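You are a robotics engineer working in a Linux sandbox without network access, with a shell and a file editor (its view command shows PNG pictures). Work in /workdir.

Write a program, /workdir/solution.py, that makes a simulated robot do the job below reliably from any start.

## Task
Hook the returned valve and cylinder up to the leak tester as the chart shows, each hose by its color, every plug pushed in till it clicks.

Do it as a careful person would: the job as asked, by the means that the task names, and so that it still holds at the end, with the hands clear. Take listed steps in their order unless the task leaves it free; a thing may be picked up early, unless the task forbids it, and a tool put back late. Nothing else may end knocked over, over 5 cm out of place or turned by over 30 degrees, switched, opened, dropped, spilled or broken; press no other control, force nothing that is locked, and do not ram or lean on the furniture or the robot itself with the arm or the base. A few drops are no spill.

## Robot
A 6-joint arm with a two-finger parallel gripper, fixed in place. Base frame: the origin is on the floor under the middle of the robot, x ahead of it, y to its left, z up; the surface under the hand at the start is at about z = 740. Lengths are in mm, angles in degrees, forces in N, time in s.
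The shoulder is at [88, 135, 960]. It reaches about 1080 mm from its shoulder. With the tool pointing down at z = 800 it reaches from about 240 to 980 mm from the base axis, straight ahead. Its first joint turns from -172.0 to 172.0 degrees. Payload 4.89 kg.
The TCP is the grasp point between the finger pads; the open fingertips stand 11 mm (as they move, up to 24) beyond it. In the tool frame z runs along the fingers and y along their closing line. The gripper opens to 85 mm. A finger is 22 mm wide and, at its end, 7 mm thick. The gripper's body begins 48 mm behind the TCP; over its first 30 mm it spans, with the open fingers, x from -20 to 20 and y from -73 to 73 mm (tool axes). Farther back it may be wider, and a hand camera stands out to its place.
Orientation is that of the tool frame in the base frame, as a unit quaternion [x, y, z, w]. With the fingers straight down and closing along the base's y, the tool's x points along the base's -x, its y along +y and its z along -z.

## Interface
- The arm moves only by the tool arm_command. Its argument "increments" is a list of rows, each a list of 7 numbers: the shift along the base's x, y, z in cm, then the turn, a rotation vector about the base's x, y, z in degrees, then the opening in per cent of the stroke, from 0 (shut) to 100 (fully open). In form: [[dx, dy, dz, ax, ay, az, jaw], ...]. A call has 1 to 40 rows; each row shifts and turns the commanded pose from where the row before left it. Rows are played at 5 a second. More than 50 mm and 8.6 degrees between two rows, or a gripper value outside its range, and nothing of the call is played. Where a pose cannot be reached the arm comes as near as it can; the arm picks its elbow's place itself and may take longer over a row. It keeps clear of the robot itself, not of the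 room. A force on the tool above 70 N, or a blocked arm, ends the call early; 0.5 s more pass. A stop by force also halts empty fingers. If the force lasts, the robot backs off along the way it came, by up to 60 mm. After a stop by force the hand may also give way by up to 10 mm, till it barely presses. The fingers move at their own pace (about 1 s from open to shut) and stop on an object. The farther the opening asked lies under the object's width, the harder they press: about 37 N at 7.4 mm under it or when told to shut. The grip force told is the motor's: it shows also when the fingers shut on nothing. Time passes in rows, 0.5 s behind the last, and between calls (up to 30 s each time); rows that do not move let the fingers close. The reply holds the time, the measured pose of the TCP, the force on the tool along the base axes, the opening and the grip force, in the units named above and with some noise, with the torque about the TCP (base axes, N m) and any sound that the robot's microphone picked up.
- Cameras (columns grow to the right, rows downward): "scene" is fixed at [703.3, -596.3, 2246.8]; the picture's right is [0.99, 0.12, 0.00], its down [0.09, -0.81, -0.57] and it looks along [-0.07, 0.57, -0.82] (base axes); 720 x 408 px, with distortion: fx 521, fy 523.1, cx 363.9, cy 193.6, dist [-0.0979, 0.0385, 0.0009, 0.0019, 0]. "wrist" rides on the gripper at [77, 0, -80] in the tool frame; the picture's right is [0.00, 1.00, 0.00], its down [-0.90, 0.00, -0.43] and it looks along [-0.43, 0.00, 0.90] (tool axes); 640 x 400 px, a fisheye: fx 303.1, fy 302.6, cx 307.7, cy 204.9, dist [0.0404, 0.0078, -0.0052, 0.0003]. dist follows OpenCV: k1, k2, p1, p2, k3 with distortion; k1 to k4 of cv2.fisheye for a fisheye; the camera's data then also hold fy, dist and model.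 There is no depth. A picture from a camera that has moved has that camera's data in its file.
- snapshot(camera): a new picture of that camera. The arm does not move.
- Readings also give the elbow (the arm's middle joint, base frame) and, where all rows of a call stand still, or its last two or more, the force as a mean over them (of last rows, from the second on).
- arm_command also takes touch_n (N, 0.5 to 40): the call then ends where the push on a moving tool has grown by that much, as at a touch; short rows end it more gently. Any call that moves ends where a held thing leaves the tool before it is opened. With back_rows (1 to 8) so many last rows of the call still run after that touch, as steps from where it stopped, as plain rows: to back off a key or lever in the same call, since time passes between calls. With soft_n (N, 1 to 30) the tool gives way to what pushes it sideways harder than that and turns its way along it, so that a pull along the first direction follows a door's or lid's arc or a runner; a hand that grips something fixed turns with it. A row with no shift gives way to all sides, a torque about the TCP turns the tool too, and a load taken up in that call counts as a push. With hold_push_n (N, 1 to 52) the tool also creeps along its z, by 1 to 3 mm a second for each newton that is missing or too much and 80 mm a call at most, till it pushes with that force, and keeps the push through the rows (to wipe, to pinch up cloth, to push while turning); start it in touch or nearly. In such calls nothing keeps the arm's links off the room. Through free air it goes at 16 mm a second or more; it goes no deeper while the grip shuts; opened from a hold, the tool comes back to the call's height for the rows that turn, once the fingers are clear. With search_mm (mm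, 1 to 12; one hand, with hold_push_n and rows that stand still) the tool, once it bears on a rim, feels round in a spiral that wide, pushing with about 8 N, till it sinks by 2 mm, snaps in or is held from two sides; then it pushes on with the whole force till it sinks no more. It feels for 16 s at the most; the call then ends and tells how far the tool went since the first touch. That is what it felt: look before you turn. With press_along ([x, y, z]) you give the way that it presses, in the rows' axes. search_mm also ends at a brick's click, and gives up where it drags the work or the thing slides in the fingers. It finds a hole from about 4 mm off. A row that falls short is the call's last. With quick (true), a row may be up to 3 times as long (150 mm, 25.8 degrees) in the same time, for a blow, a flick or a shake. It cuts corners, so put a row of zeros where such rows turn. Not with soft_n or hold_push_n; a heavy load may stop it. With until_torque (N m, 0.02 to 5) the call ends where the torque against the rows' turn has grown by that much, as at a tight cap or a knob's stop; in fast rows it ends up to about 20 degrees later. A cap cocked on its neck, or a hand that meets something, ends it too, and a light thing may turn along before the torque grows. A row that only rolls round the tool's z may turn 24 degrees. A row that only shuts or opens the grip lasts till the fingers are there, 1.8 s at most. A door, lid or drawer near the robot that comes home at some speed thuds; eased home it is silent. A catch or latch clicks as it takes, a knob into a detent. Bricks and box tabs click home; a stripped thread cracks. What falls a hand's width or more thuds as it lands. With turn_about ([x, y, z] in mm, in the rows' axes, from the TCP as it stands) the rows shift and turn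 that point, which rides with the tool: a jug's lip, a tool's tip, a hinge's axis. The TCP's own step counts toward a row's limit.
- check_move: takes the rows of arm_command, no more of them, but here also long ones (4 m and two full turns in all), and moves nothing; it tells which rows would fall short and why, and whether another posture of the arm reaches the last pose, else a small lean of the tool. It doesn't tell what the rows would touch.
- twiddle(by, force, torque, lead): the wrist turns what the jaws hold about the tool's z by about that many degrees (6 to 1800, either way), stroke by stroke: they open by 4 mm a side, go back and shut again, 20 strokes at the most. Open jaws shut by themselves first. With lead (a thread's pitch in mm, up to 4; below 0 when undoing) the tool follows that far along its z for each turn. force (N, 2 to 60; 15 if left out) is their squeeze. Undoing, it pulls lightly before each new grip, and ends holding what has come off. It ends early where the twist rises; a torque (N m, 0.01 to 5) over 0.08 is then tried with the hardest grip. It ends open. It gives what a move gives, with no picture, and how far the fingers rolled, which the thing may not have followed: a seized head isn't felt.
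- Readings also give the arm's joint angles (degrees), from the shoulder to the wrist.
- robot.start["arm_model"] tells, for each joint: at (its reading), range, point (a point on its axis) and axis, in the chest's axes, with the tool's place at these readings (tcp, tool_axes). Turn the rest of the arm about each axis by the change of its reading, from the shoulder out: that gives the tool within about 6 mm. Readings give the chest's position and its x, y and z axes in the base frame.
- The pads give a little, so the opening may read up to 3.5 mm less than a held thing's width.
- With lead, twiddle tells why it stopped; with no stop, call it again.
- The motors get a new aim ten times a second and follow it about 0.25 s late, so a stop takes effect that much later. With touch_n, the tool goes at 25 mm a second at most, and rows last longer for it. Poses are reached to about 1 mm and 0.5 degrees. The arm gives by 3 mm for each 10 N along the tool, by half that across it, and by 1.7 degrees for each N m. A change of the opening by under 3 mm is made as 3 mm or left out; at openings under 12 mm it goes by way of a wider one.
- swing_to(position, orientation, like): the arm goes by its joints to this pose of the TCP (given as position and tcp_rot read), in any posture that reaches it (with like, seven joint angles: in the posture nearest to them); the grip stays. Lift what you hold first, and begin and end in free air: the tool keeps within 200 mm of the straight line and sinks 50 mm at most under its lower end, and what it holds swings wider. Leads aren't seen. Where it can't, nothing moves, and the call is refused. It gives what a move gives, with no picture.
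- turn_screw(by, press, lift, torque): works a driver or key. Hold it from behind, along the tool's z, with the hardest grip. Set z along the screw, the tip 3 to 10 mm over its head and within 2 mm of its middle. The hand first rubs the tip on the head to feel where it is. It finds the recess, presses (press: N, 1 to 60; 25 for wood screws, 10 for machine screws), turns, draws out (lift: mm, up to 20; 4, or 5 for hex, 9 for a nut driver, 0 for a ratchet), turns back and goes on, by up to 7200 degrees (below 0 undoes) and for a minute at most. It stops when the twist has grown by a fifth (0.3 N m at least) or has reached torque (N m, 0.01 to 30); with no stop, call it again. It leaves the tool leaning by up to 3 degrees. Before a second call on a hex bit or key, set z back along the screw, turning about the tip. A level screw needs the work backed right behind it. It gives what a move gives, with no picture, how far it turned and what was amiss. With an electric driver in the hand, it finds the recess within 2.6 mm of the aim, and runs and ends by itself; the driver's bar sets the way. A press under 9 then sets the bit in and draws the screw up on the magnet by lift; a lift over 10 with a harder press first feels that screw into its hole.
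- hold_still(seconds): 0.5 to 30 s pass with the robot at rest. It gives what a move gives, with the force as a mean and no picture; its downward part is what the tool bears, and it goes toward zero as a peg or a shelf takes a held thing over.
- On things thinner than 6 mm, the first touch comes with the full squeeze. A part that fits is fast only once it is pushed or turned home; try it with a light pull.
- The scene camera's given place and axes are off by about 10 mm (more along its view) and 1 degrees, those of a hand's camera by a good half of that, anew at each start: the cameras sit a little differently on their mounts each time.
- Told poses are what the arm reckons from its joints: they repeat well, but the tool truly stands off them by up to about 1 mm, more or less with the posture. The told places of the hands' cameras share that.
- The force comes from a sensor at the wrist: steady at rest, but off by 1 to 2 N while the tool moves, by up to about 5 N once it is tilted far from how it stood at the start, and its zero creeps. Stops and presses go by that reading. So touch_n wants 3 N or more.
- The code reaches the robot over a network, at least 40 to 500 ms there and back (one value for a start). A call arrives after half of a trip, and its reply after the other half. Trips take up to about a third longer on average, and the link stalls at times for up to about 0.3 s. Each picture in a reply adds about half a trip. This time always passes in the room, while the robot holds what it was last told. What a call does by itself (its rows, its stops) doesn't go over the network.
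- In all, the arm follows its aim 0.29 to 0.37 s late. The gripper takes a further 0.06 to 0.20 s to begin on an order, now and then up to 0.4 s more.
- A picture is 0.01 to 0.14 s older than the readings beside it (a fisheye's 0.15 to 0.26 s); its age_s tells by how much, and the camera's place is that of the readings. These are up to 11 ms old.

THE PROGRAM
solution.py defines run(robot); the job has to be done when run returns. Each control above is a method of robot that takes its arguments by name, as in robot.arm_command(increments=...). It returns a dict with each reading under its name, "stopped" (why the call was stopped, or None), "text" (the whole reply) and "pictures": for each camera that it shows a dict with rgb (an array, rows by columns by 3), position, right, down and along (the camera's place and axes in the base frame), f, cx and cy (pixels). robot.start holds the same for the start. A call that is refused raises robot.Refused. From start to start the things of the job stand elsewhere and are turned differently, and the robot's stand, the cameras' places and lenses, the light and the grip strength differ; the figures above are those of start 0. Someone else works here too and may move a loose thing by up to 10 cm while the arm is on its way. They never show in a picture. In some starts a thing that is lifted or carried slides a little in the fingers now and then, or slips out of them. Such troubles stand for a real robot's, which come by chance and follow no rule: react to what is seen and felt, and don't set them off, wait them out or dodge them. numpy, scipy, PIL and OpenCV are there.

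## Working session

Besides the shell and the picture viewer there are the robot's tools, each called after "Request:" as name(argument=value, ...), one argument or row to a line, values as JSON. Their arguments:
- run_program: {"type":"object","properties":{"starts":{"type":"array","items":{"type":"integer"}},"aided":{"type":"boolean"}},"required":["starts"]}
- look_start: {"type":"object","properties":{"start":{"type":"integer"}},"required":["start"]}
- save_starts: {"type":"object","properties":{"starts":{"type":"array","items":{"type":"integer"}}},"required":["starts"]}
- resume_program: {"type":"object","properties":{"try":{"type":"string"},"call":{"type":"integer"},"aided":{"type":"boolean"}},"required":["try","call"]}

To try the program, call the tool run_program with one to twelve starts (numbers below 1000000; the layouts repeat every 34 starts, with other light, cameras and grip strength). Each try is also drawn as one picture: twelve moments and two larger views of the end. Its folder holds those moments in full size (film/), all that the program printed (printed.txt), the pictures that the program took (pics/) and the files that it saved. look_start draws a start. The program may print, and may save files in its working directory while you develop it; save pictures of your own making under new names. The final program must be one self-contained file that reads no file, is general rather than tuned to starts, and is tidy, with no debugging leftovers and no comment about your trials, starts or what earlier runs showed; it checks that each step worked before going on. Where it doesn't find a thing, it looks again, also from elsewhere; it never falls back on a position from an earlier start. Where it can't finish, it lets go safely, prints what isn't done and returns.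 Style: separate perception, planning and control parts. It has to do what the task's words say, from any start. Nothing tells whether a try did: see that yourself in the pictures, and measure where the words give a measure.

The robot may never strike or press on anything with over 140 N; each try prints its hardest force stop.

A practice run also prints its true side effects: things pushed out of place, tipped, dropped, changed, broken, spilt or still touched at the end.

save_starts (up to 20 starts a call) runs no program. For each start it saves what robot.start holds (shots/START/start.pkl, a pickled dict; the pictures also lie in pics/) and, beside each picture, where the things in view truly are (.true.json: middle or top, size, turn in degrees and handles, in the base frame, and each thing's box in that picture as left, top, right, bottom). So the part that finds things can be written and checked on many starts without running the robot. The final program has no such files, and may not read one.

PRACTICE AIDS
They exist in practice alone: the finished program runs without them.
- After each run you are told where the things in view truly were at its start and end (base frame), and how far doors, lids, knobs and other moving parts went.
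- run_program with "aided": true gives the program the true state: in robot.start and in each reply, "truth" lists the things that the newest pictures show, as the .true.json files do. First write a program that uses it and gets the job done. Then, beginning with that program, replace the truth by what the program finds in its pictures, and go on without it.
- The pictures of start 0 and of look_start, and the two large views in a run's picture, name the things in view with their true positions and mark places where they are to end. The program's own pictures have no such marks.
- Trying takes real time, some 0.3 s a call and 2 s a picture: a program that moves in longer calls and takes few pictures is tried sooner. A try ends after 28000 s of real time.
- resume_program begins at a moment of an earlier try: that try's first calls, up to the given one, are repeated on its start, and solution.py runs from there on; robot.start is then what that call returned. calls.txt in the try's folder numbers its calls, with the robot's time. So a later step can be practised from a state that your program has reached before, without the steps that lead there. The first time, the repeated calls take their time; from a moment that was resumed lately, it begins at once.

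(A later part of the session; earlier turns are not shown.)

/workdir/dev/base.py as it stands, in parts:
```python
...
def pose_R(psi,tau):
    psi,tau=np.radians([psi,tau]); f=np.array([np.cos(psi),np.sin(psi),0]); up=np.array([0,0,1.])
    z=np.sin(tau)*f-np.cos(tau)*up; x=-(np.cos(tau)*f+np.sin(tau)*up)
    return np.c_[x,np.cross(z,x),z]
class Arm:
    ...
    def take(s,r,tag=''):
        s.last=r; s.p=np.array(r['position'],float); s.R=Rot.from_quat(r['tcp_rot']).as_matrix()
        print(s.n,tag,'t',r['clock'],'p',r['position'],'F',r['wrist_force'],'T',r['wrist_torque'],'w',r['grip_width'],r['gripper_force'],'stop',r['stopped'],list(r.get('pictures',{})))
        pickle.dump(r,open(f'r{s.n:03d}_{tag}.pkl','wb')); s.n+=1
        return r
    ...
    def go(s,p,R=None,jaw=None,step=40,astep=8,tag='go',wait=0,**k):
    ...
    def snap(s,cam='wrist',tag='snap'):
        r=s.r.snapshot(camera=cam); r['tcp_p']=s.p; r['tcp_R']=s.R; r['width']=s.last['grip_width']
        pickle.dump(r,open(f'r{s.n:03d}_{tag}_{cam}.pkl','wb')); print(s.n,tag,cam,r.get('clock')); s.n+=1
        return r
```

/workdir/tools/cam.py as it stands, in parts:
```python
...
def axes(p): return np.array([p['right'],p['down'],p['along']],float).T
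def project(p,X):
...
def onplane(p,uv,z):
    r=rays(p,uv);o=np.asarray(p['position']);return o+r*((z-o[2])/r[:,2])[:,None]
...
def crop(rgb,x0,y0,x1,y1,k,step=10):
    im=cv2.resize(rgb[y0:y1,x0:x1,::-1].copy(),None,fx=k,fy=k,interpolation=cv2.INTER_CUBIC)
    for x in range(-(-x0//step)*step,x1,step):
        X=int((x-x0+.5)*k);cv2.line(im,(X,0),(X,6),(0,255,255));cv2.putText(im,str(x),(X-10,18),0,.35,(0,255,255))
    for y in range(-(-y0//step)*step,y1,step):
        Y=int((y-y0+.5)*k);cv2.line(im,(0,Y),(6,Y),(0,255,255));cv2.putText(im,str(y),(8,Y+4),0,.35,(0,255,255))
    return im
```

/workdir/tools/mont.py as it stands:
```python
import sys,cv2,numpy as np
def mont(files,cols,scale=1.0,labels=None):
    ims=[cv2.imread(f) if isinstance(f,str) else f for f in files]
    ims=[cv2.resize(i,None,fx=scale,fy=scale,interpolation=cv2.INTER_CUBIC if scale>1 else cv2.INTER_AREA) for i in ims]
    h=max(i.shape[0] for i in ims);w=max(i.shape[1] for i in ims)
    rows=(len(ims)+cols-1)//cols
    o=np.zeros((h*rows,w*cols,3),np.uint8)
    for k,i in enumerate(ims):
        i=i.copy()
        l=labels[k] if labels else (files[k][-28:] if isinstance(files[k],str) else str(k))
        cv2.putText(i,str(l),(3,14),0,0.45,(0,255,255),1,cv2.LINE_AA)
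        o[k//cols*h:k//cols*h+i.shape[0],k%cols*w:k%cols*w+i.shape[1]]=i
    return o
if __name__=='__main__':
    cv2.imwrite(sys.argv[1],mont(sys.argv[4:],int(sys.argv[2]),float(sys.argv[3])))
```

View /workdir/v/a.png

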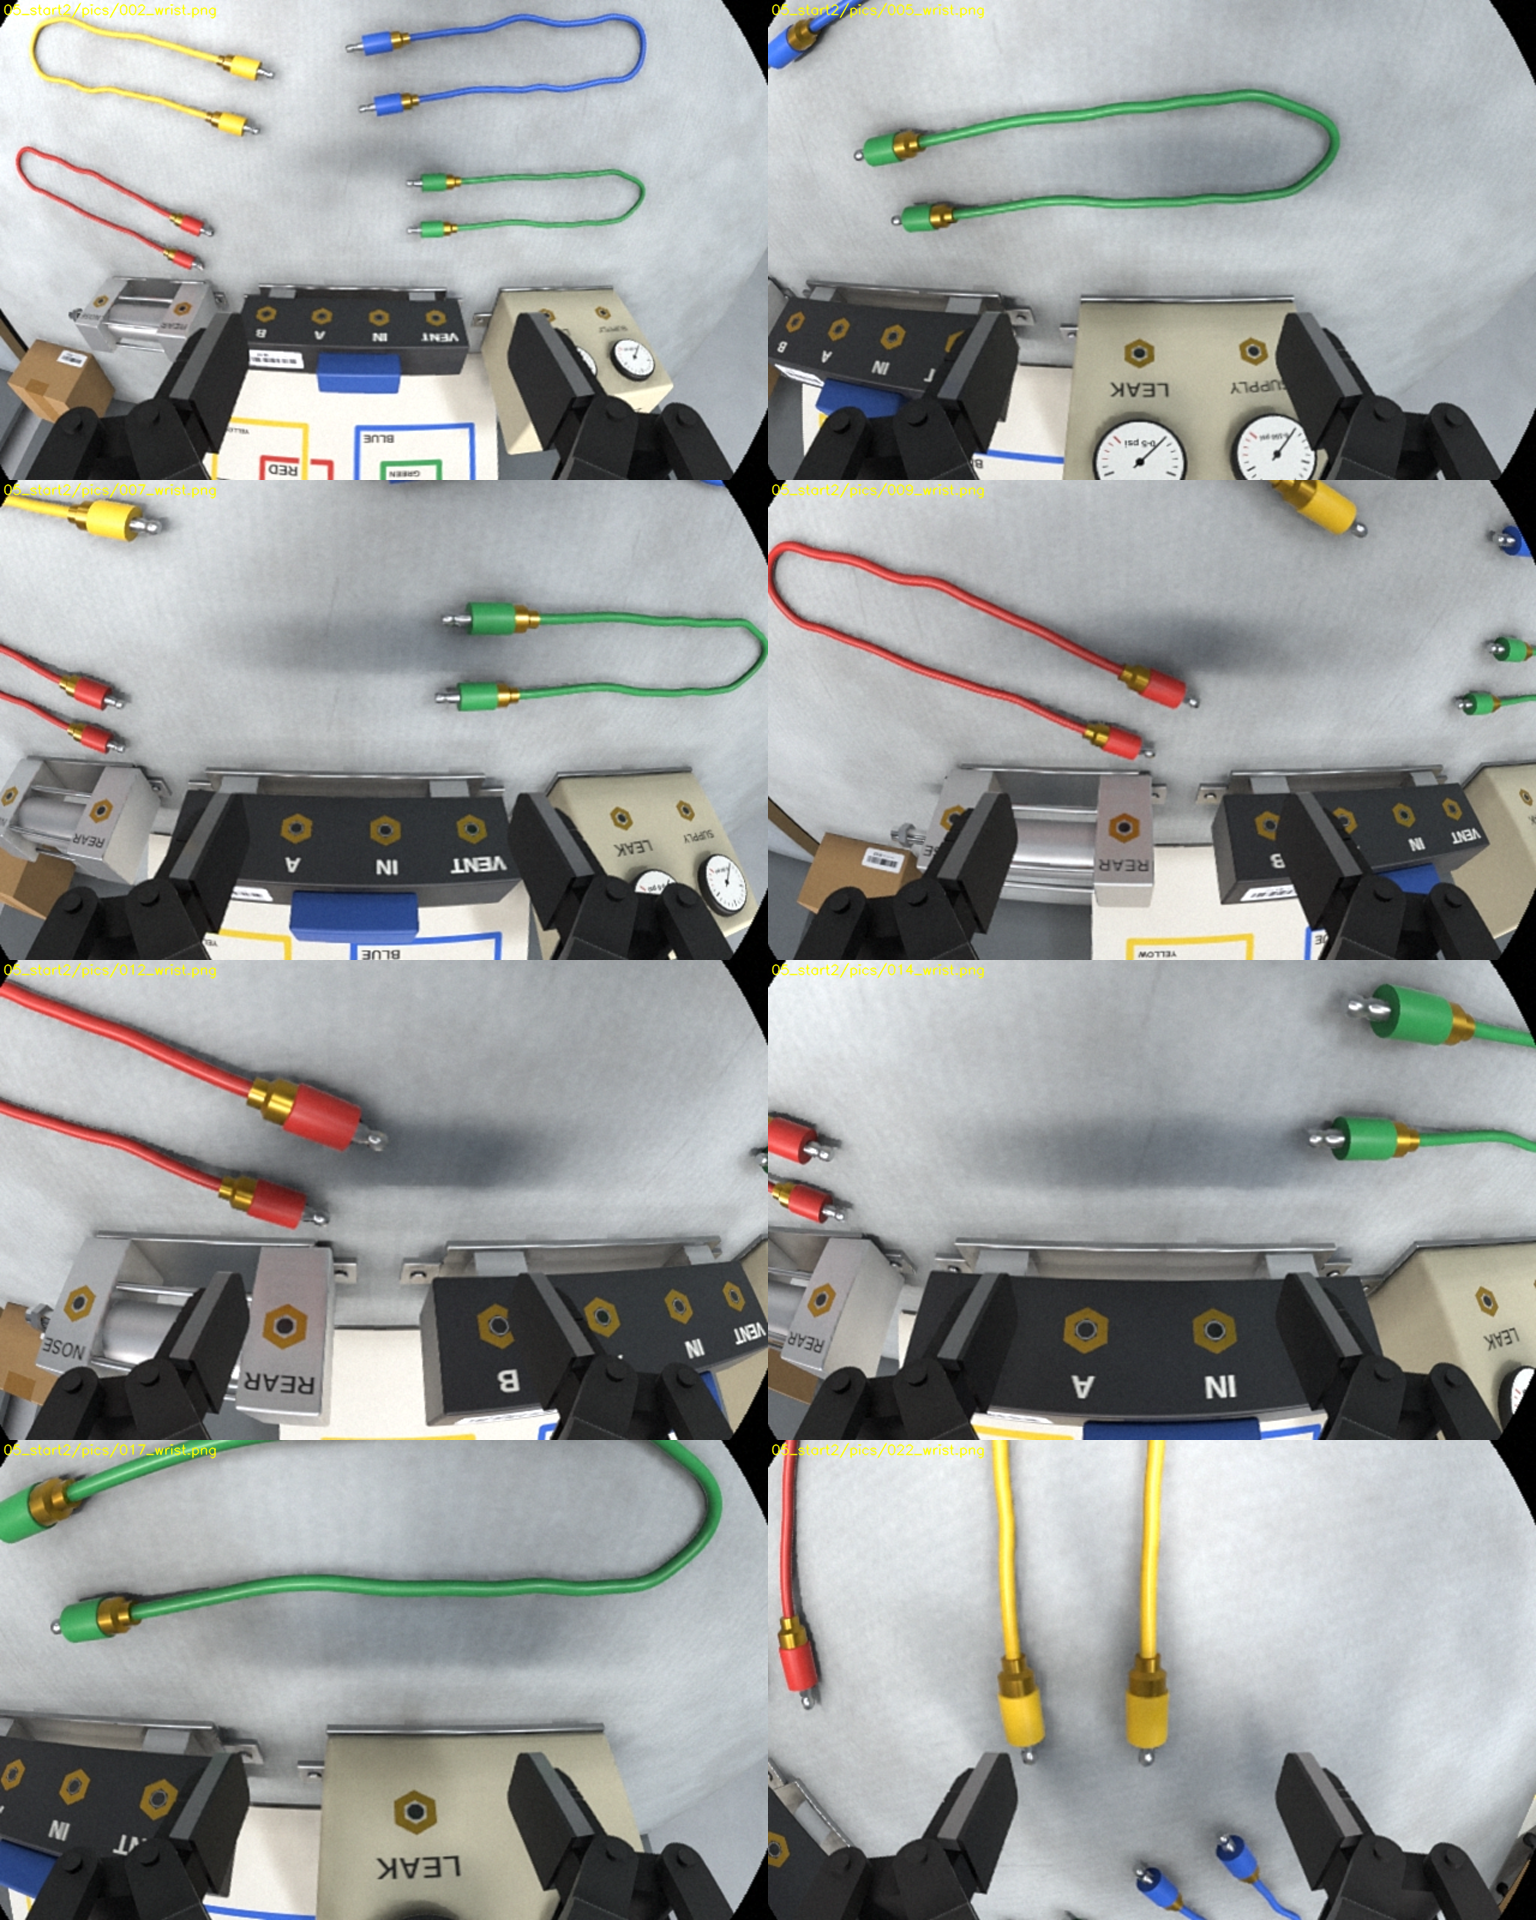

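View /workdir/v/b.png

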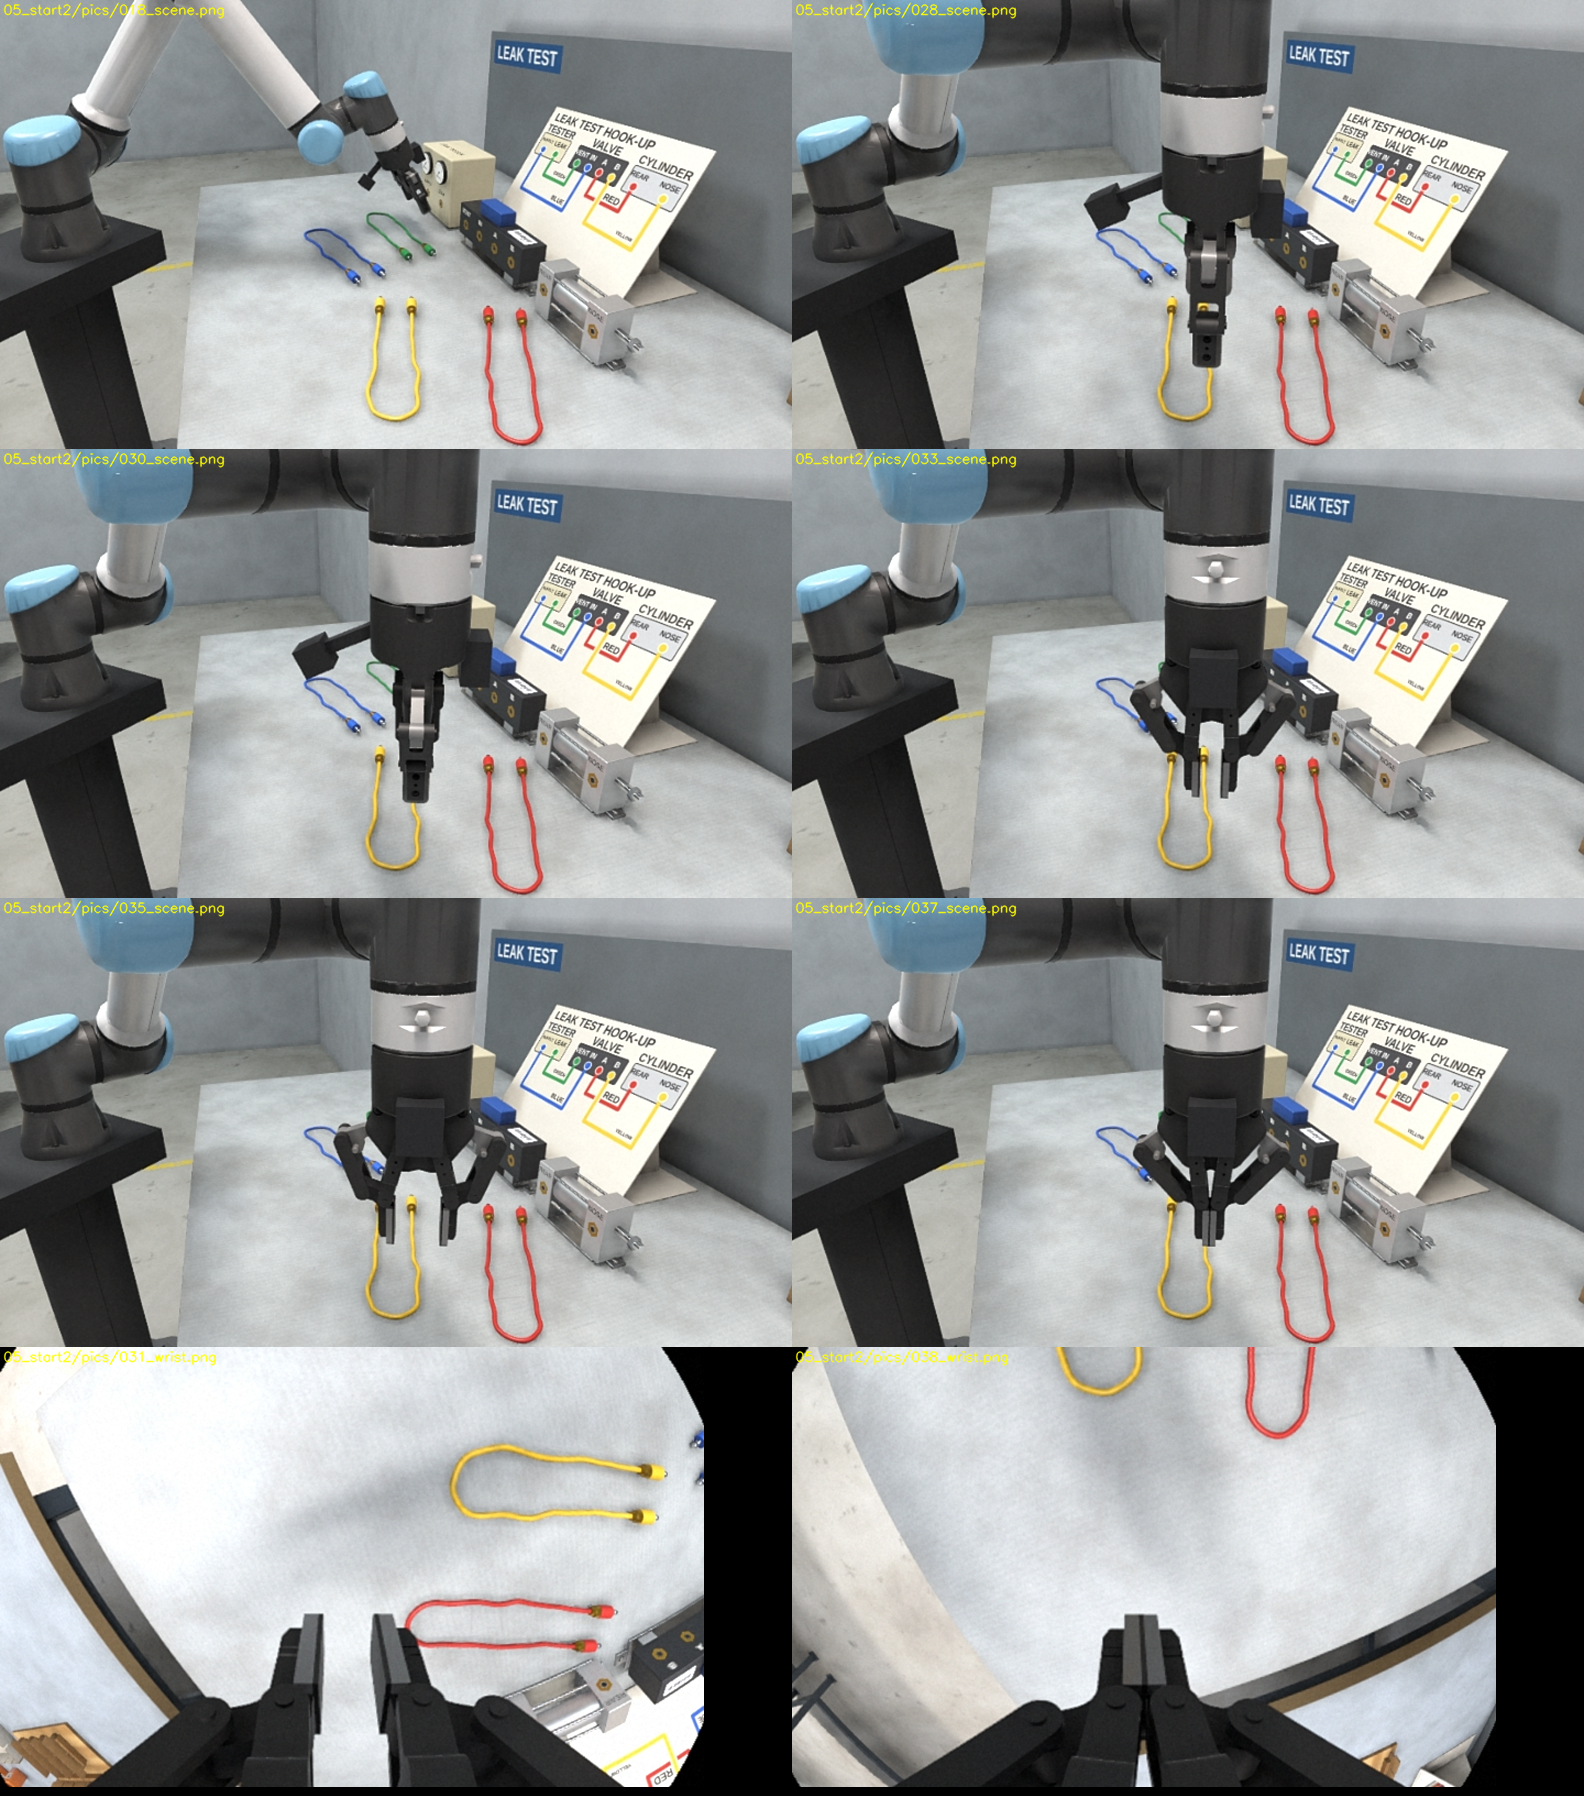

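```bash
cd /workdir; python3 - <<'E'
import sys; sys.path.insert(0,'tools')
from cam import *
from mont import mont
R='runs/005_start2/'
L=lambda n:pickle.load(open(R+n+'.pkl','rb'))
r=L('r012_snap_wrist');print(r.keys(),r['text'])
a=crop(r['pictures']['wrist']['rgb'],235,275,295,335,10)
b=crop(L('r010_snap_wrist')['pictures']['wrist']['rgb'],195,85,335,175,6)
c=crop(L('r020_snap_wrist')['pictures']['wrist']['rgb'],250,150,390,250,6)
d=crop(L('r014_snap_wrist')['pictures']['wrist']['rgb'],315,280,375,340,10)
cv2.imwrite('v/a.png',mont([a,b,d,c],2))
# side views rectified onto the tool planes
def rect(r,u,v,ur,vr,k=4,off=np.zeros(3)):
    p=r['pictures']['scene'];U,V=np.meshgrid(np.arange(*ur,1/k),np.arange(*vr,1/k))
    X=r['tcp_p']+r['tcp_R']@off+U[...,None]*(r['tcp_R']@u)+V[...,None]*(r['tcp_R']@v)
    uv=project(p,X.reshape(-1,3)).reshape(*U.shape,2).astype(np.float32)
    im=cv2.remap(p['rgb'][...,::-1],uv[...,0],uv[...,1],cv2.INTER_CUBIC); im=(255*(im/255.)**.6).astype(np.uint8)
    for x in range(ur[0],ur[1],20):
        X=(x-ur[0])*k;cv2.line(im,(X,0),(X,9999),(0,160,160));cv2.putText(im,str(x),(X,28),0,.4,(0,0,255))
    for y in range(vr[0],vr[1],20):
        Y=(y-vr[0])*k;cv2.line(im,(0,Y),(9999,Y),(0,160,160));cv2.putText(im,str(y),(0,Y),0,.4,(0,0,255))
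    return im
e=np.eye(3)
cv2.imwrite('v/b.png',mont([rect(L('r025_snap_scene'),e[0],e[2],(-80,120),(-200,40)),rect(L('r028_snap_scene'),e[1],e[2],(-100,100),(-200,40))],2))
E
```

```text
dict_keys(['stopped', 'text', 'taken', 'truth', 'pictures', 'tcp_p', 'tcp_R', 'width']) taken
```

View /workdir/v/a.png

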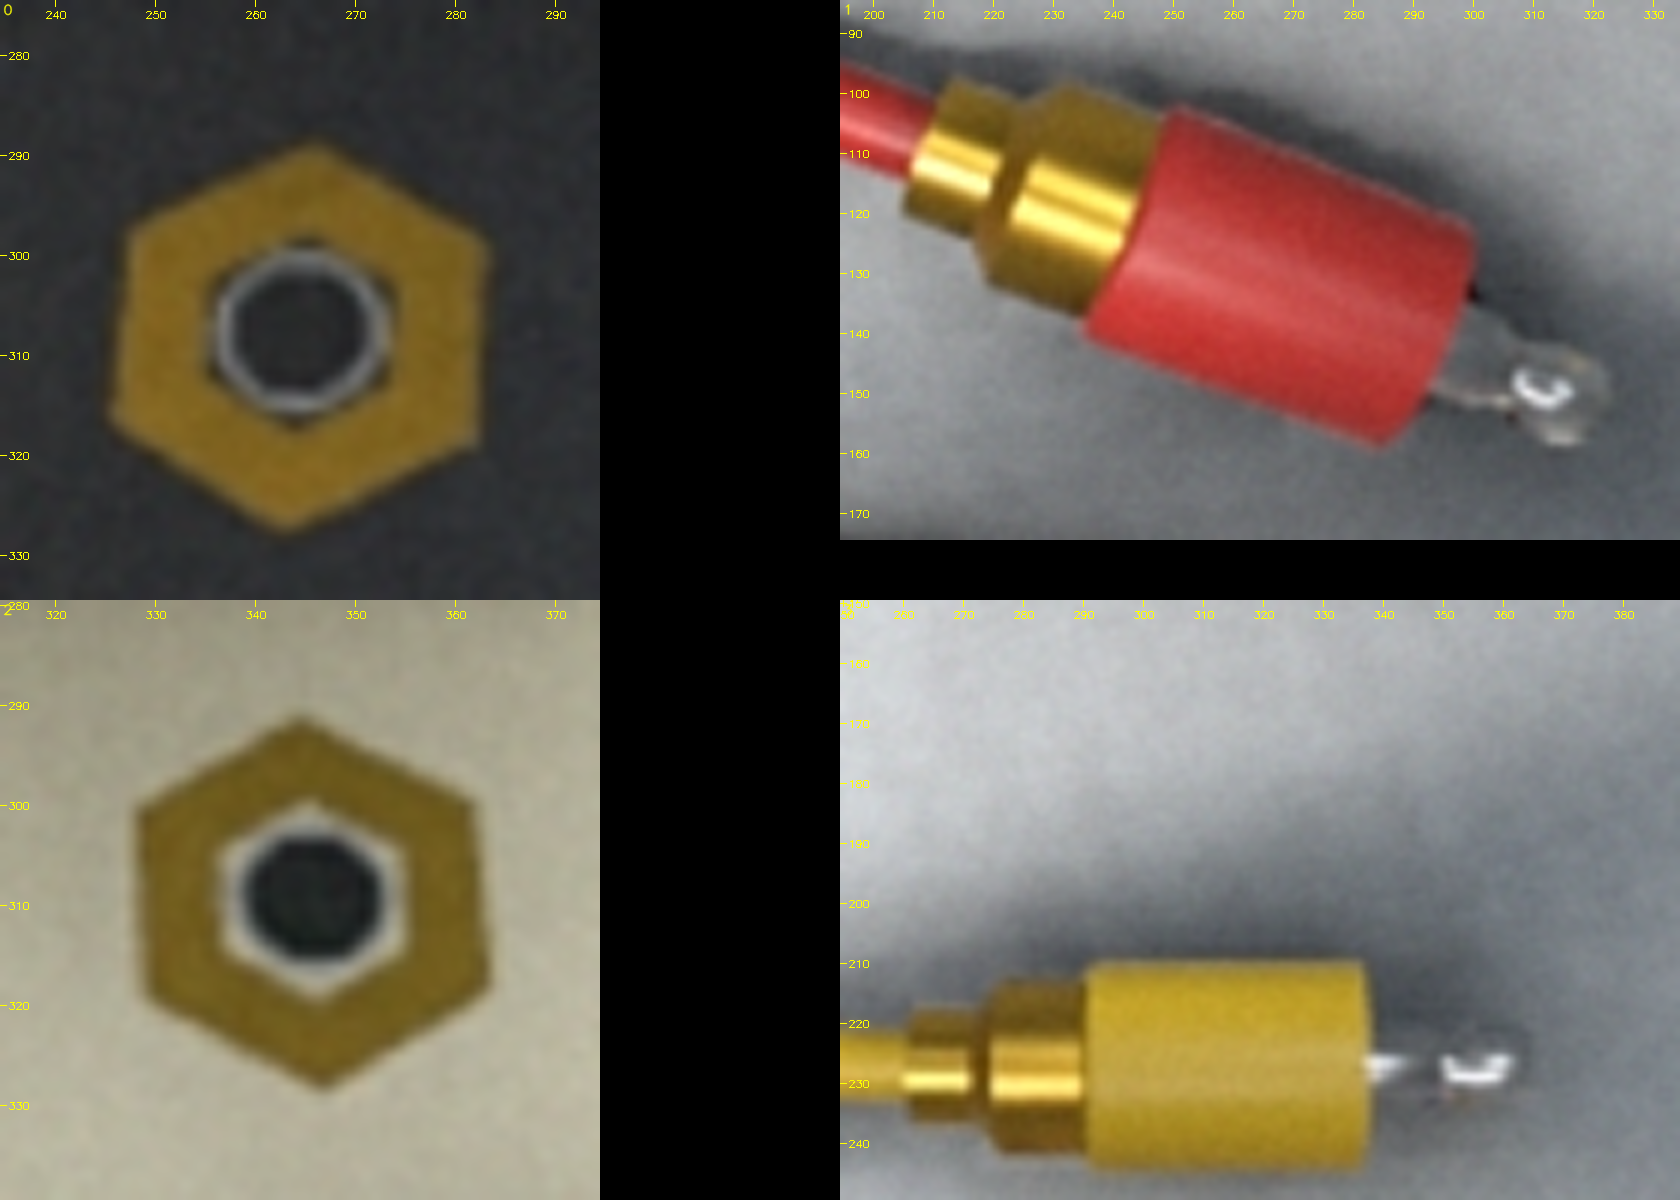

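View /workdir/v/b.png

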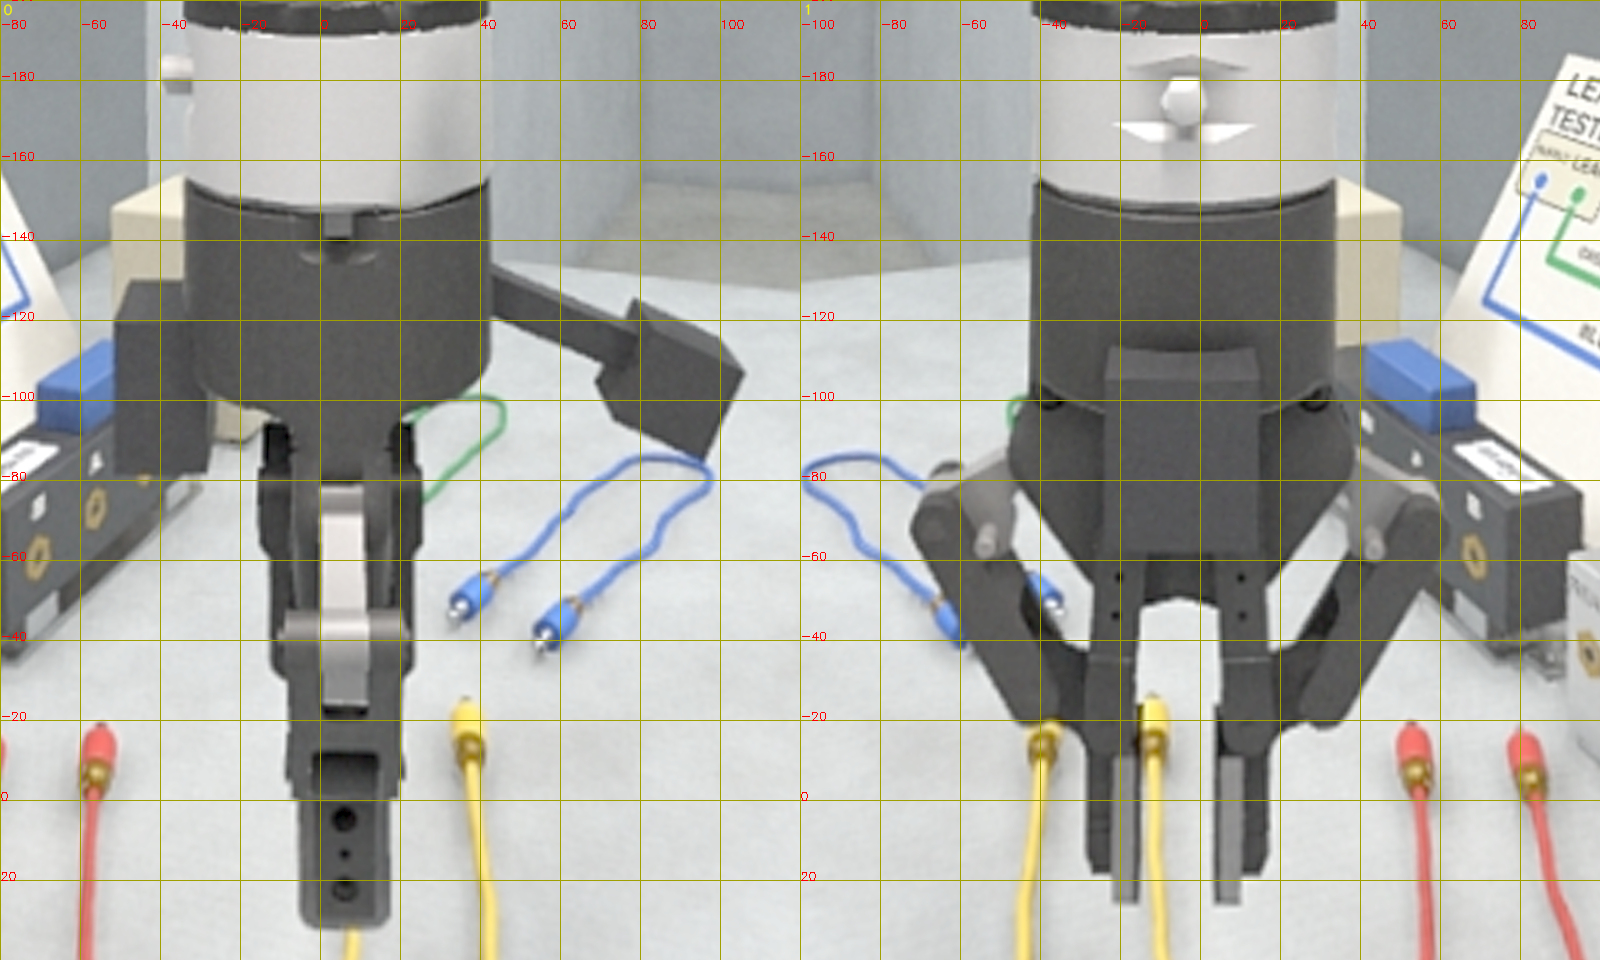

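```bash
cd /workdir; cat > tools/ba0.py <<'E'
import sys,glob; sys.path.insert(0,'tools')
from cam import *
from scipy.optimize import least_squares
from scipy import ndimage as ni
R='runs/005_start2/'
def rings(rgb):
    g=cv2.GaussianBlur(rgb.astype(np.float32),(0,0),.7)
    b=(np.minimum(g[...,0],g[...,1]*1.3)-g[...,2])/(g[...,0]+20)
    m=b>.42; lab,n=ni.label(m); out=[]
    for i,sl in enumerate(ni.find_objects(lab)):
        c=lab[sl]==i+1; f=ni.binary_fill_holes(c)
        if f.sum()>60 and .08<1-c.sum()/f.sum()<.45:
            y,x=np.nonzero(f); out.append((x.mean()+sl[1].start,y.mean()+sl[0].start,f.sum()))
    return out
views=[]
for fn in sorted(glob.glob(R+'r*snap_wrist.pkl'))[:7]:
    r=pickle.load(open(fn,'rb'));p=r['pictures']['wrist'];d=rings(p['rgb']);views.append((r,p,d))
    print(fn[-20:],r['tcp_R'].T@(p['position']-r['tcp_p']))
    for x in d: print('  ',np.round(x,1),onplane(p,x[:2],785).round())
X=np.array(sorted([onplane(views[0][1],x[:2],785)[0] for x in views[0][2]]+[onplane(views[1][1],x[:2],785)[0] for x in views[1][2]],key=lambda v:v[0]))
K=[X[0]]
for x in X:
    if np.linalg.norm(x-K[-1])>25:K.append(x)
X=np.array(K);print(X)
obs=[]
for r,p,d in views:
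    for x in d:
        e=np.linalg.norm(X-onplane(p,x[:2],785),axis=1)
        if e.min()<25: obs.append((r,p,e.argmin(),np.array(x[:2])))
def fix(p,c):
    q=dict(p);A=axes(p);q['position']=p['position']+A@c[:3];B=A@Rot.from_rotvec(c[3:6],degrees=True).as_matrix();q['right'],q['down'],q['along']=B.T;return q
def res(v):
    P=v[6:].reshape(-1,3);return np.concatenate([project(fix(p,v[:6]),P[i])[0]-uv for r,p,i,uv in obs])
s=least_squares(res,np.r_[np.zeros(6),X.ravel()],loss='soft_l1',f_scale=.5)
print(s.x[:6].round(2));P=s.x[6:].reshape(-1,3);print(P.round(1));d=np.diff(P,axis=0);print(np.linalg.norm(d,axis=1).round(1),np.degrees(np.arctan2(d[:,1],d[:,0])).round(1)+90)
print(np.c_[[o[2] for o in obs],s.fun.reshape(-1,2)].round(2))
pickle.dump((s.x[:6],P),open('v/ba0.pkl','wb'))
E
python3 tools/ba0.py
```

```text
/r002_snap_wrist.pkl [ 77.08314766  -1.34646439 -79.4746839 ]
   [221.3 261.4 147. ] [[815. 329. 785.]]
   [267.7 263.3 153. ] [[771. 373. 785.]]
   [315.6 264.3 155. ] [[728. 417. 785.]]
   [362.6 264.6 145. ] [[684. 461. 785.]]
/r004_snap_wrist.pkl [ 76.92284254  -1.67472709 -79.37002951]
   [ 22.5 268.1 146. ] [[825. 321. 785.]]
   [ 58.6 274.1 202. ] [[781. 366. 785.]]
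   [103.8 280.4 282. ] [[736. 411. 785.]]
   [404.2 292.5 345. ] [[536. 615. 785.]]
   [309.  294.1 399. ] [[595. 554. 785.]]
/r006_snap_wrist.pkl [ 76.71441134  -0.27785437 -79.3415521 ]
   [ 84.1 275.4 208. ] [[893. 255. 785.]]
   [517.4 281.8 200. ] [[588. 563. 785.]]
   [246.6 289.9 456. ] [[774. 376. 785.]]
   [320.7 291.7 456. ] [[729. 421. 785.]]
   [392.5 290.5 398. ] [[684. 466. 785.]]
/r008_snap_wrist.pkl [ 76.23582896  -0.10090731 -79.85548323]
   [569.5 273.8 153. ] [[677. 473. 785.]]
   [529.4 278.7 224. ] [[721. 429. 785.]]
   [296.5 289.7 418. ] [[886. 265. 785.]]
/r010_snap_wrist.pkl [ 77.23114221  -1.5006829  -79.73398663]
   [ 65.8 285.8 449. ] [[985. 170. 785.]]
   [565.1 288.5 398. ] [[719. 439. 785.]]
   [501.2 297.3 637. ] [[766. 391. 785.]]
   [237.2 305.1 952. ] [[891. 265. 785.]]
/r012_snap_wrist.pkl [ 76.88244551  -1.10072294 -79.35778463]
   [ 44.2 283.  369. ] [[899. 253. 785.]]
   [598.5 284.2 244. ] [[581. 577. 785.]]
   [ 264.5  308.1 1042. ] [[776. 379. 785.]]
   [371.6 308.6 953. ] [[730. 427. 785.]]
/r014_snap_wrist.pkl [ 77.03377026  -0.84488177 -79.67147805]
   [ 10.2 278.6 321. ] [[790. 363. 785.]]
   [ 61.7 288.6 499. ] [[743. 410. 785.]]
   [131.7 298.9 716. ] [[697. 457. 785.]]
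   [345.7 309.8 894. ] [[597. 560. 785.]]
[[535.95951066 614.82960092 785.        ]
 [595.47253254 554.32144634 785.        ]
 [684.30857702 460.66743742 785.        ]
 [727.57188576 416.78290096 785.        ]
 [771.33643671 372.88822891 785.        ]
 [815.01000657 328.78337584 785.        ]]
[35.22  3.15  7.79 -0.12  0.4  -0.27]
[[466.1 537.3 840.2]
 [564.7 576.4 789.5]
 [656.9 484.9 789. ]
 [699.3 442.6 789. ]
 [742.1 400.3 788.9]
 [785.7 357.9 788.2]]
[117.6 129.9  59.9  60.2  60.8] [111.6  45.2  45.1  45.3  45.8]
[[ 5.   -0.   -0.02]
 [ 4.    0.27 -0.07]
 [ 3.    0.31 -0.05]
 [ 2.    0.4  -0.16]
 [ 5.    0.    0.02]
 [ 4.   -0.05  0.2 ]
 [ 3.   -0.04  0.2 ]
 [ 0.   -0.   -0.  ]
 [ 1.    0.35  0.06]
 [ 1.    0.14  0.07]
 [ 4.   -0.07 -0.15]
 [ 3.    0.06 -0.17]
 [ 2.   -0.05 -0.09]
 [ 2.   -0.12  0.39]
 [ 3.   -0.26  0.35]
 [ 3.   -0.14 -0.29]
 [ 4.   -0.12 -0.23]
 [ 4.    0.04  0.25]
 [ 3.    0.14  0.13]
 [ 4.   -0.06 -0.02]
 [ 3.   -0.23 -0.08]
 [ 2.   -0.06 -0.05]
 [ 1.   -0.3  -0.09]]
```

```bash
cd /workdir; cat dev/base.py > solution.py; cat >> solution.py <<'E'
def run(robot):
    a=Arm(robot)
    def dirv(d): return np.array([np.cos(np.radians(d)),np.sin(np.radians(d)),0])
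    f=dirv(45); l=np.array([-f[1],f[0],0]); up=np.array([0,0,1.])
    c=np.array([748,402,740.])
    a.go(c-220*f+250*up,pose_R(45,10),wait=2); a.snap()
    for s,h in ((220,0),(200,-45),(0,40),(0,0),(0,-45),(-170,45),(-220,0)):
        a.go(c-130*f+s*l+130*up,pose_R(45+h,20),wait=2); a.snap()
    a.go([630,390,900],pose_R(45,0),wait=2); a.snap()
    a.go([630,390,850],pose_R(-40,0),wait=2); a.snap()
    a.go([630,390,850],pose_R(-90,0),wait=2); a.snap()
    a.go([630,390,850],pose_R(-40,25),wait=2); a.snap()
E
```

```text
(no output)
```

Request:
run_program(
  starts=[2],
  aided=true,
)

```text
start 2: the program ran to its end; ended at 40 s after 24 calls; force stops 0; side effects: none; picture: runs/006_start2/film.png
truly, at the start (base frame, mm): blue air hose middle [444.0, 322.0, 744.0]; blue hose plug middle [549.0, 224.0, 748.0], turned 73.0 degrees; blue hose plug middle [578.0, 268.0, 748.0], turned -146.0 degrees; green air hose middle [505.0, 461.0, 744.0]; green hose plug middle [596.0, 350.0, 748.0], turned -166.0 degrees; green hose plug middle [630.0, 390.0, 748.0], turned -174.0 degrees; red air hose middle [876.0, 87.0, 744.0]; red hose plug middle [807.0, 213.0, 748.0], turned 167.0 degrees; red hose plug middle [856.0, 229.0, 748.0], turned 37.0 degrees; yellow air hose middle [723.0, 44.0, 744.0]; yellow hose plug middle [638.0, 160.0, 748.0], turned 172.0 degrees; yellow hose plug middle [685.0, 183.0, 748.0], turned 155.0 degrees
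truly, at the end (base frame, mm): blue air hose middle [444.0, 322.0, 744.0]; blue hose plug middle [549.0, 224.0, 748.0], turned 73.0 degrees; blue hose plug middle [578.0, 268.0, 748.0], turned -146.0 degrees; green air hose middle [505.0, 461.0, 744.0]; green hose plug middle [596.0, 350.0, 748.0], turned -166.0 degrees; green hose plug middle [630.0, 390.0, 748.0], turned -174.0 degrees; red air hose middle [876.0, 87.0, 744.0]; red hose plug middle [807.0, 213.0, 748.0], turned 167.0 degrees; red hose plug middle [856.0, 229.0, 748.0], turned 37.0 degrees; yellow air hose middle [723.0, 44.0, 744.0]; yellow hose plug middle [638.0, 160.0, 748.0], turned 172.0 degrees; yellow hose plug middle [685.0, 183.0, 748.0], turned 155.0 degrees; hook-up chart middle [910.0, 539.0, 873.0], turned -45.0 degrees
1 go t 3.0 p [592.7, 247.3, 990.2] F [0.0, 0.1, 0.2] T [-0.02, -0.01, -0.03] w 85.3 0.1 stop None []
   err [0.26 0.86 0.2 ] [ 0.02 -0.18  0.09] [9.2, 10.3, 0.0, 104.5, 123.1, 84.2, -35.4]
2 snap wrist None
3 go t 6.1 p [500.6, 465.1, 869.1] F [0.1, -0.6, 0.5] T [0.07, 0.0, 0.04] w 85.3 0.1 stop None []
   err [ 0.09 -0.54 -0.9 ] [ 0.06  0.35 -0.09] [32.8, 24.5, 0.0, 111.6, 155.5, 85.7, -11.3]
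4 snap wrist None
5 go t 9.1 p [514.3, 451.0, 870.3] F [-0.2, 0.3, -0.1] T [-0.05, -0.05, 0.0] w 85.3 0.1 stop None []
   err [-0.35 -0.5   0.3 ] [ 0.07 -0.15  0.25] [37.2, 26.4, 0.0, 107.4, 150.2, 101.9, 35.3]
6 snap wrist None
7 go t 13.1 p [656.2, 310.3, 870.0] F [0.4, -0.2, 0.2] T [0.01, 0.06, 0.02] w 85.3 0.1 stop None []
   err [0.12 0.22 0.  ] [-0.2  -0.16 -0.13] [9.0, 29.4, 0.0, 98.7, 133.3, 70.9, -75.0]
8 snap wrist None
9 go t 15.9 p [656.3, 310.4, 870.4] F [0.2, -0.1, 0.0] T [0.01, 0.0, 0.03] w 85.3 0.0 stop None []
   err [0.22 0.32 0.4 ] [0.18 0.01 0.03] [12.0, 27.6, 0.0, 105.6, 150.2, 79.2, -31.4]
10 snap wrist None
11 go t 18.9 p [655.8, 310.1, 869.5] F [-0.3, 0.1, -0.2] T [-0.03, -0.08, 0.0] w 85.3 0.1 stop None []
   err [-0.28  0.02 -0.5 ] [-0.21 -0.15 -0.15] [18.4, 28.8, 0.0, 104.5, 152.4, 96.5, 17.4]
12 snap wrist None
13 go t 23.1 p [775.9, 189.9, 869.7] F [0.2, -0.2, -0.1] T [0.03, 0.02, 0.0] w 85.3 0.1 stop None []
   err [-0.38  0.03 -0.3 ] [-0.29  0.17 -0.05] [-2.0, 39.3, 0.0, 79.6, 118.0, 70.4, -92.1]
14 snap wrist None
15 go t 26.1 p [812.6, 154.2, 869.9] F [0.1, -0.4, 0.0] T [0.04, 0.0, 0.02] w 85.3 0.0 stop None []
   err [ 0.96 -0.31 -0.1 ] [ 0.15 -0.02  0.28] [-3.2, 38.6, 0.0, 85.3, 137.5, 75.0, -46.7]
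16 snap wrist None
17 go t 29.5 p [629.7, 390.4, 899.7] F [0.2, -0.7, -0.2] T [0.1, 0.03, 0.0] w 85.3 0.1 stop None []
   err [-0.3  0.4 -0.3] [-0.06 -0.15  0.03] [23.3, 32.4, 0.0, 84.5, 117.0, 90.2, -21.7]
18 snap wrist None
19 go t 33.6 p [629.9, 390.4, 850.4] F [0.2, 0.3, 0.3] T [-0.03, 0.02, 0.0] w 85.3 0.0 stop None []
   err [-0.1  0.4  0.4] [-0.1   0.4   0.01] [23.2, 35.9, 0.0, 86.7, 122.2, 89.9, 63.2]
20 snap wrist None
21 go t 36.7 p [629.8, 389.6, 849.4] F [0.2, 0.5, 0.2] T [-0.07, 0.02, 0.0] w 85.3 0.0 stop None []
   err [-0.2 -0.4 -0.6] [ 0.16  0.   -0.16] [23.1, 35.7, 0.0, 87.3, 123.1, 89.9, 113.2]
22 snap wrist None
23 go t 39.9 p [629.1, 390.2, 850.7] F [-0.5, 0.6, 0.3] T [-0.09, -0.08, -0.02] w 85.3 0.1 stop None []
   err [-0.9  0.2  0.7] [-0.02 -0.32  0.13] [31.4, 36.4, 0.0, 92.7, 137.9, 113.7, 69.4]
24 snap wrist None
```

```bash
cd /workdir; sed -i "s#runs/005_start2/#runs/006_start2/#; s#\[:7\]#[:12]#" tools/ba0.py; python3 - <<'E'
s=open('tools/ba0.py').read()
a=s.index("X=np.array(sorted");b=s.index("obs=[]")
s=s[:a]+"X=np.array([[533,616,789],[592,555,789],[684,463,789],[727,420,789],[770,376,789],[815,332,789],[888,262,789],[983,168,789]],float)\n"+s[b:]
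s=s.replace("    for x in d: print('  ',np.round(x,1),onplane(p,x[:2],785).round())\n","").replace('785','789').replace('e.min()<25','e.min()<22')
open('tools/ba0.py','w').write(s)
E
python3 tools/ba0.py;  python3 tools/mont.py v/a.png 3 0.9 runs/006*/pics/0{0[1-9],[1-9]?}_wrist.png
```

```text
/r002_snap_wrist.pkl [ 76.62743384  -1.47210042 -79.63296618]
/r004_snap_wrist.pkl [ 76.74058518  -1.04471043 -79.92365836]
/r006_snap_wrist.pkl [ 76.11835621  -0.31521349 -79.37799751]
/r008_snap_wrist.pkl [ 77.21592512  -0.97030498 -79.89824414]
/r010_snap_wrist.pkl [ 76.46831772  -0.96338294 -79.45979032]
/r012_snap_wrist.pkl [ 75.98775297  -0.43691144 -79.43500807]
/r014_snap_wrist.pkl [ 77.29638593  -0.94191898 -79.85162185]
/r016_snap_wrist.pkl [ 76.6010672   -0.70636963 -79.51331678]
/r018_snap_wrist.pkl [ 76.63522065  -0.94836711 -79.7807217 ]
/r020_snap_wrist.pkl [ 76.21769039   0.37424706 -79.47882492]
/r022_snap_wrist.pkl [ 76.52937435   0.88383398 -79.98383398]
/r024_snap_wrist.pkl [ 75.99753707   0.11171225 -79.52164409]
[-4.08  2.3   5.6  -0.01  0.4  -0.3 ]
[[535.3 604.8 789.4]
 [591.4 547.5 789.9]
 [683.6 455.9 789.7]
 [725.9 413.5 789.8]
 [768.5 371.2 789.6]
 [811.  328.8 789.7]
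 [881.6 258.1 789.6]
 [970.5 175.2 786.6]]
[ 80.3 129.9  60.   60.   60.   99.9 121.7] [44.4 45.2 44.9 45.2 45.  45.  47. ]
[[ 5.    0.39 -0.17]
 [ 4.    0.54 -0.09]
 [ 3.    0.33 -0.05]
 [ 2.    0.45 -0.07]
 [ 4.   -0.22  0.17]
 [ 3.   -0.12  0.21]
 [ 0.   -0.02  0.07]
 [ 1.    0.26  0.11]
 [ 0.   -0.01 -0.06]
 [ 1.   -0.28 -0.11]
 [ 2.   -0.12 -0.08]
 [ 3.    0.07 -0.17]
 [ 5.   -0.14 -0.25]
 [ 4.   -0.14 -0.22]
 [ 3.    0.01  0.03]
 [ 2.    0.05  0.02]
 [ 6.   -0.01  0.02]
 [ 1.   -0.08  0.14]
 [ 2.   -0.02  0.23]
 [ 4.   -0.03 -0.07]
 [ 3.   -0.07  0.01]
 [ 2.   -0.27 -0.08]
 [ 3.   -0.16 -0.01]
 [ 4.    0.12 -0.15]
 [ 5.    0.19 -0.08]
 [ 7.   -0.    0.  ]
 [ 6.   -0.02  0.09]
 [ 5.   -0.04  0.25]
 [ 4.    0.13  0.24]
 [ 3.   -0.15  0.22]
 [ 4.   -0.24  0.12]
 [ 6.   -0.02 -0.13]
 [ 5.   -0.18  0.04]
 [ 3.    0.16 -0.07]
 [ 2.    0.01 -0.03]
 [ 2.    0.03  0.11]
 [ 2.    0.12 -0.06]
 [ 3.   -0.08 -0.01]]
```

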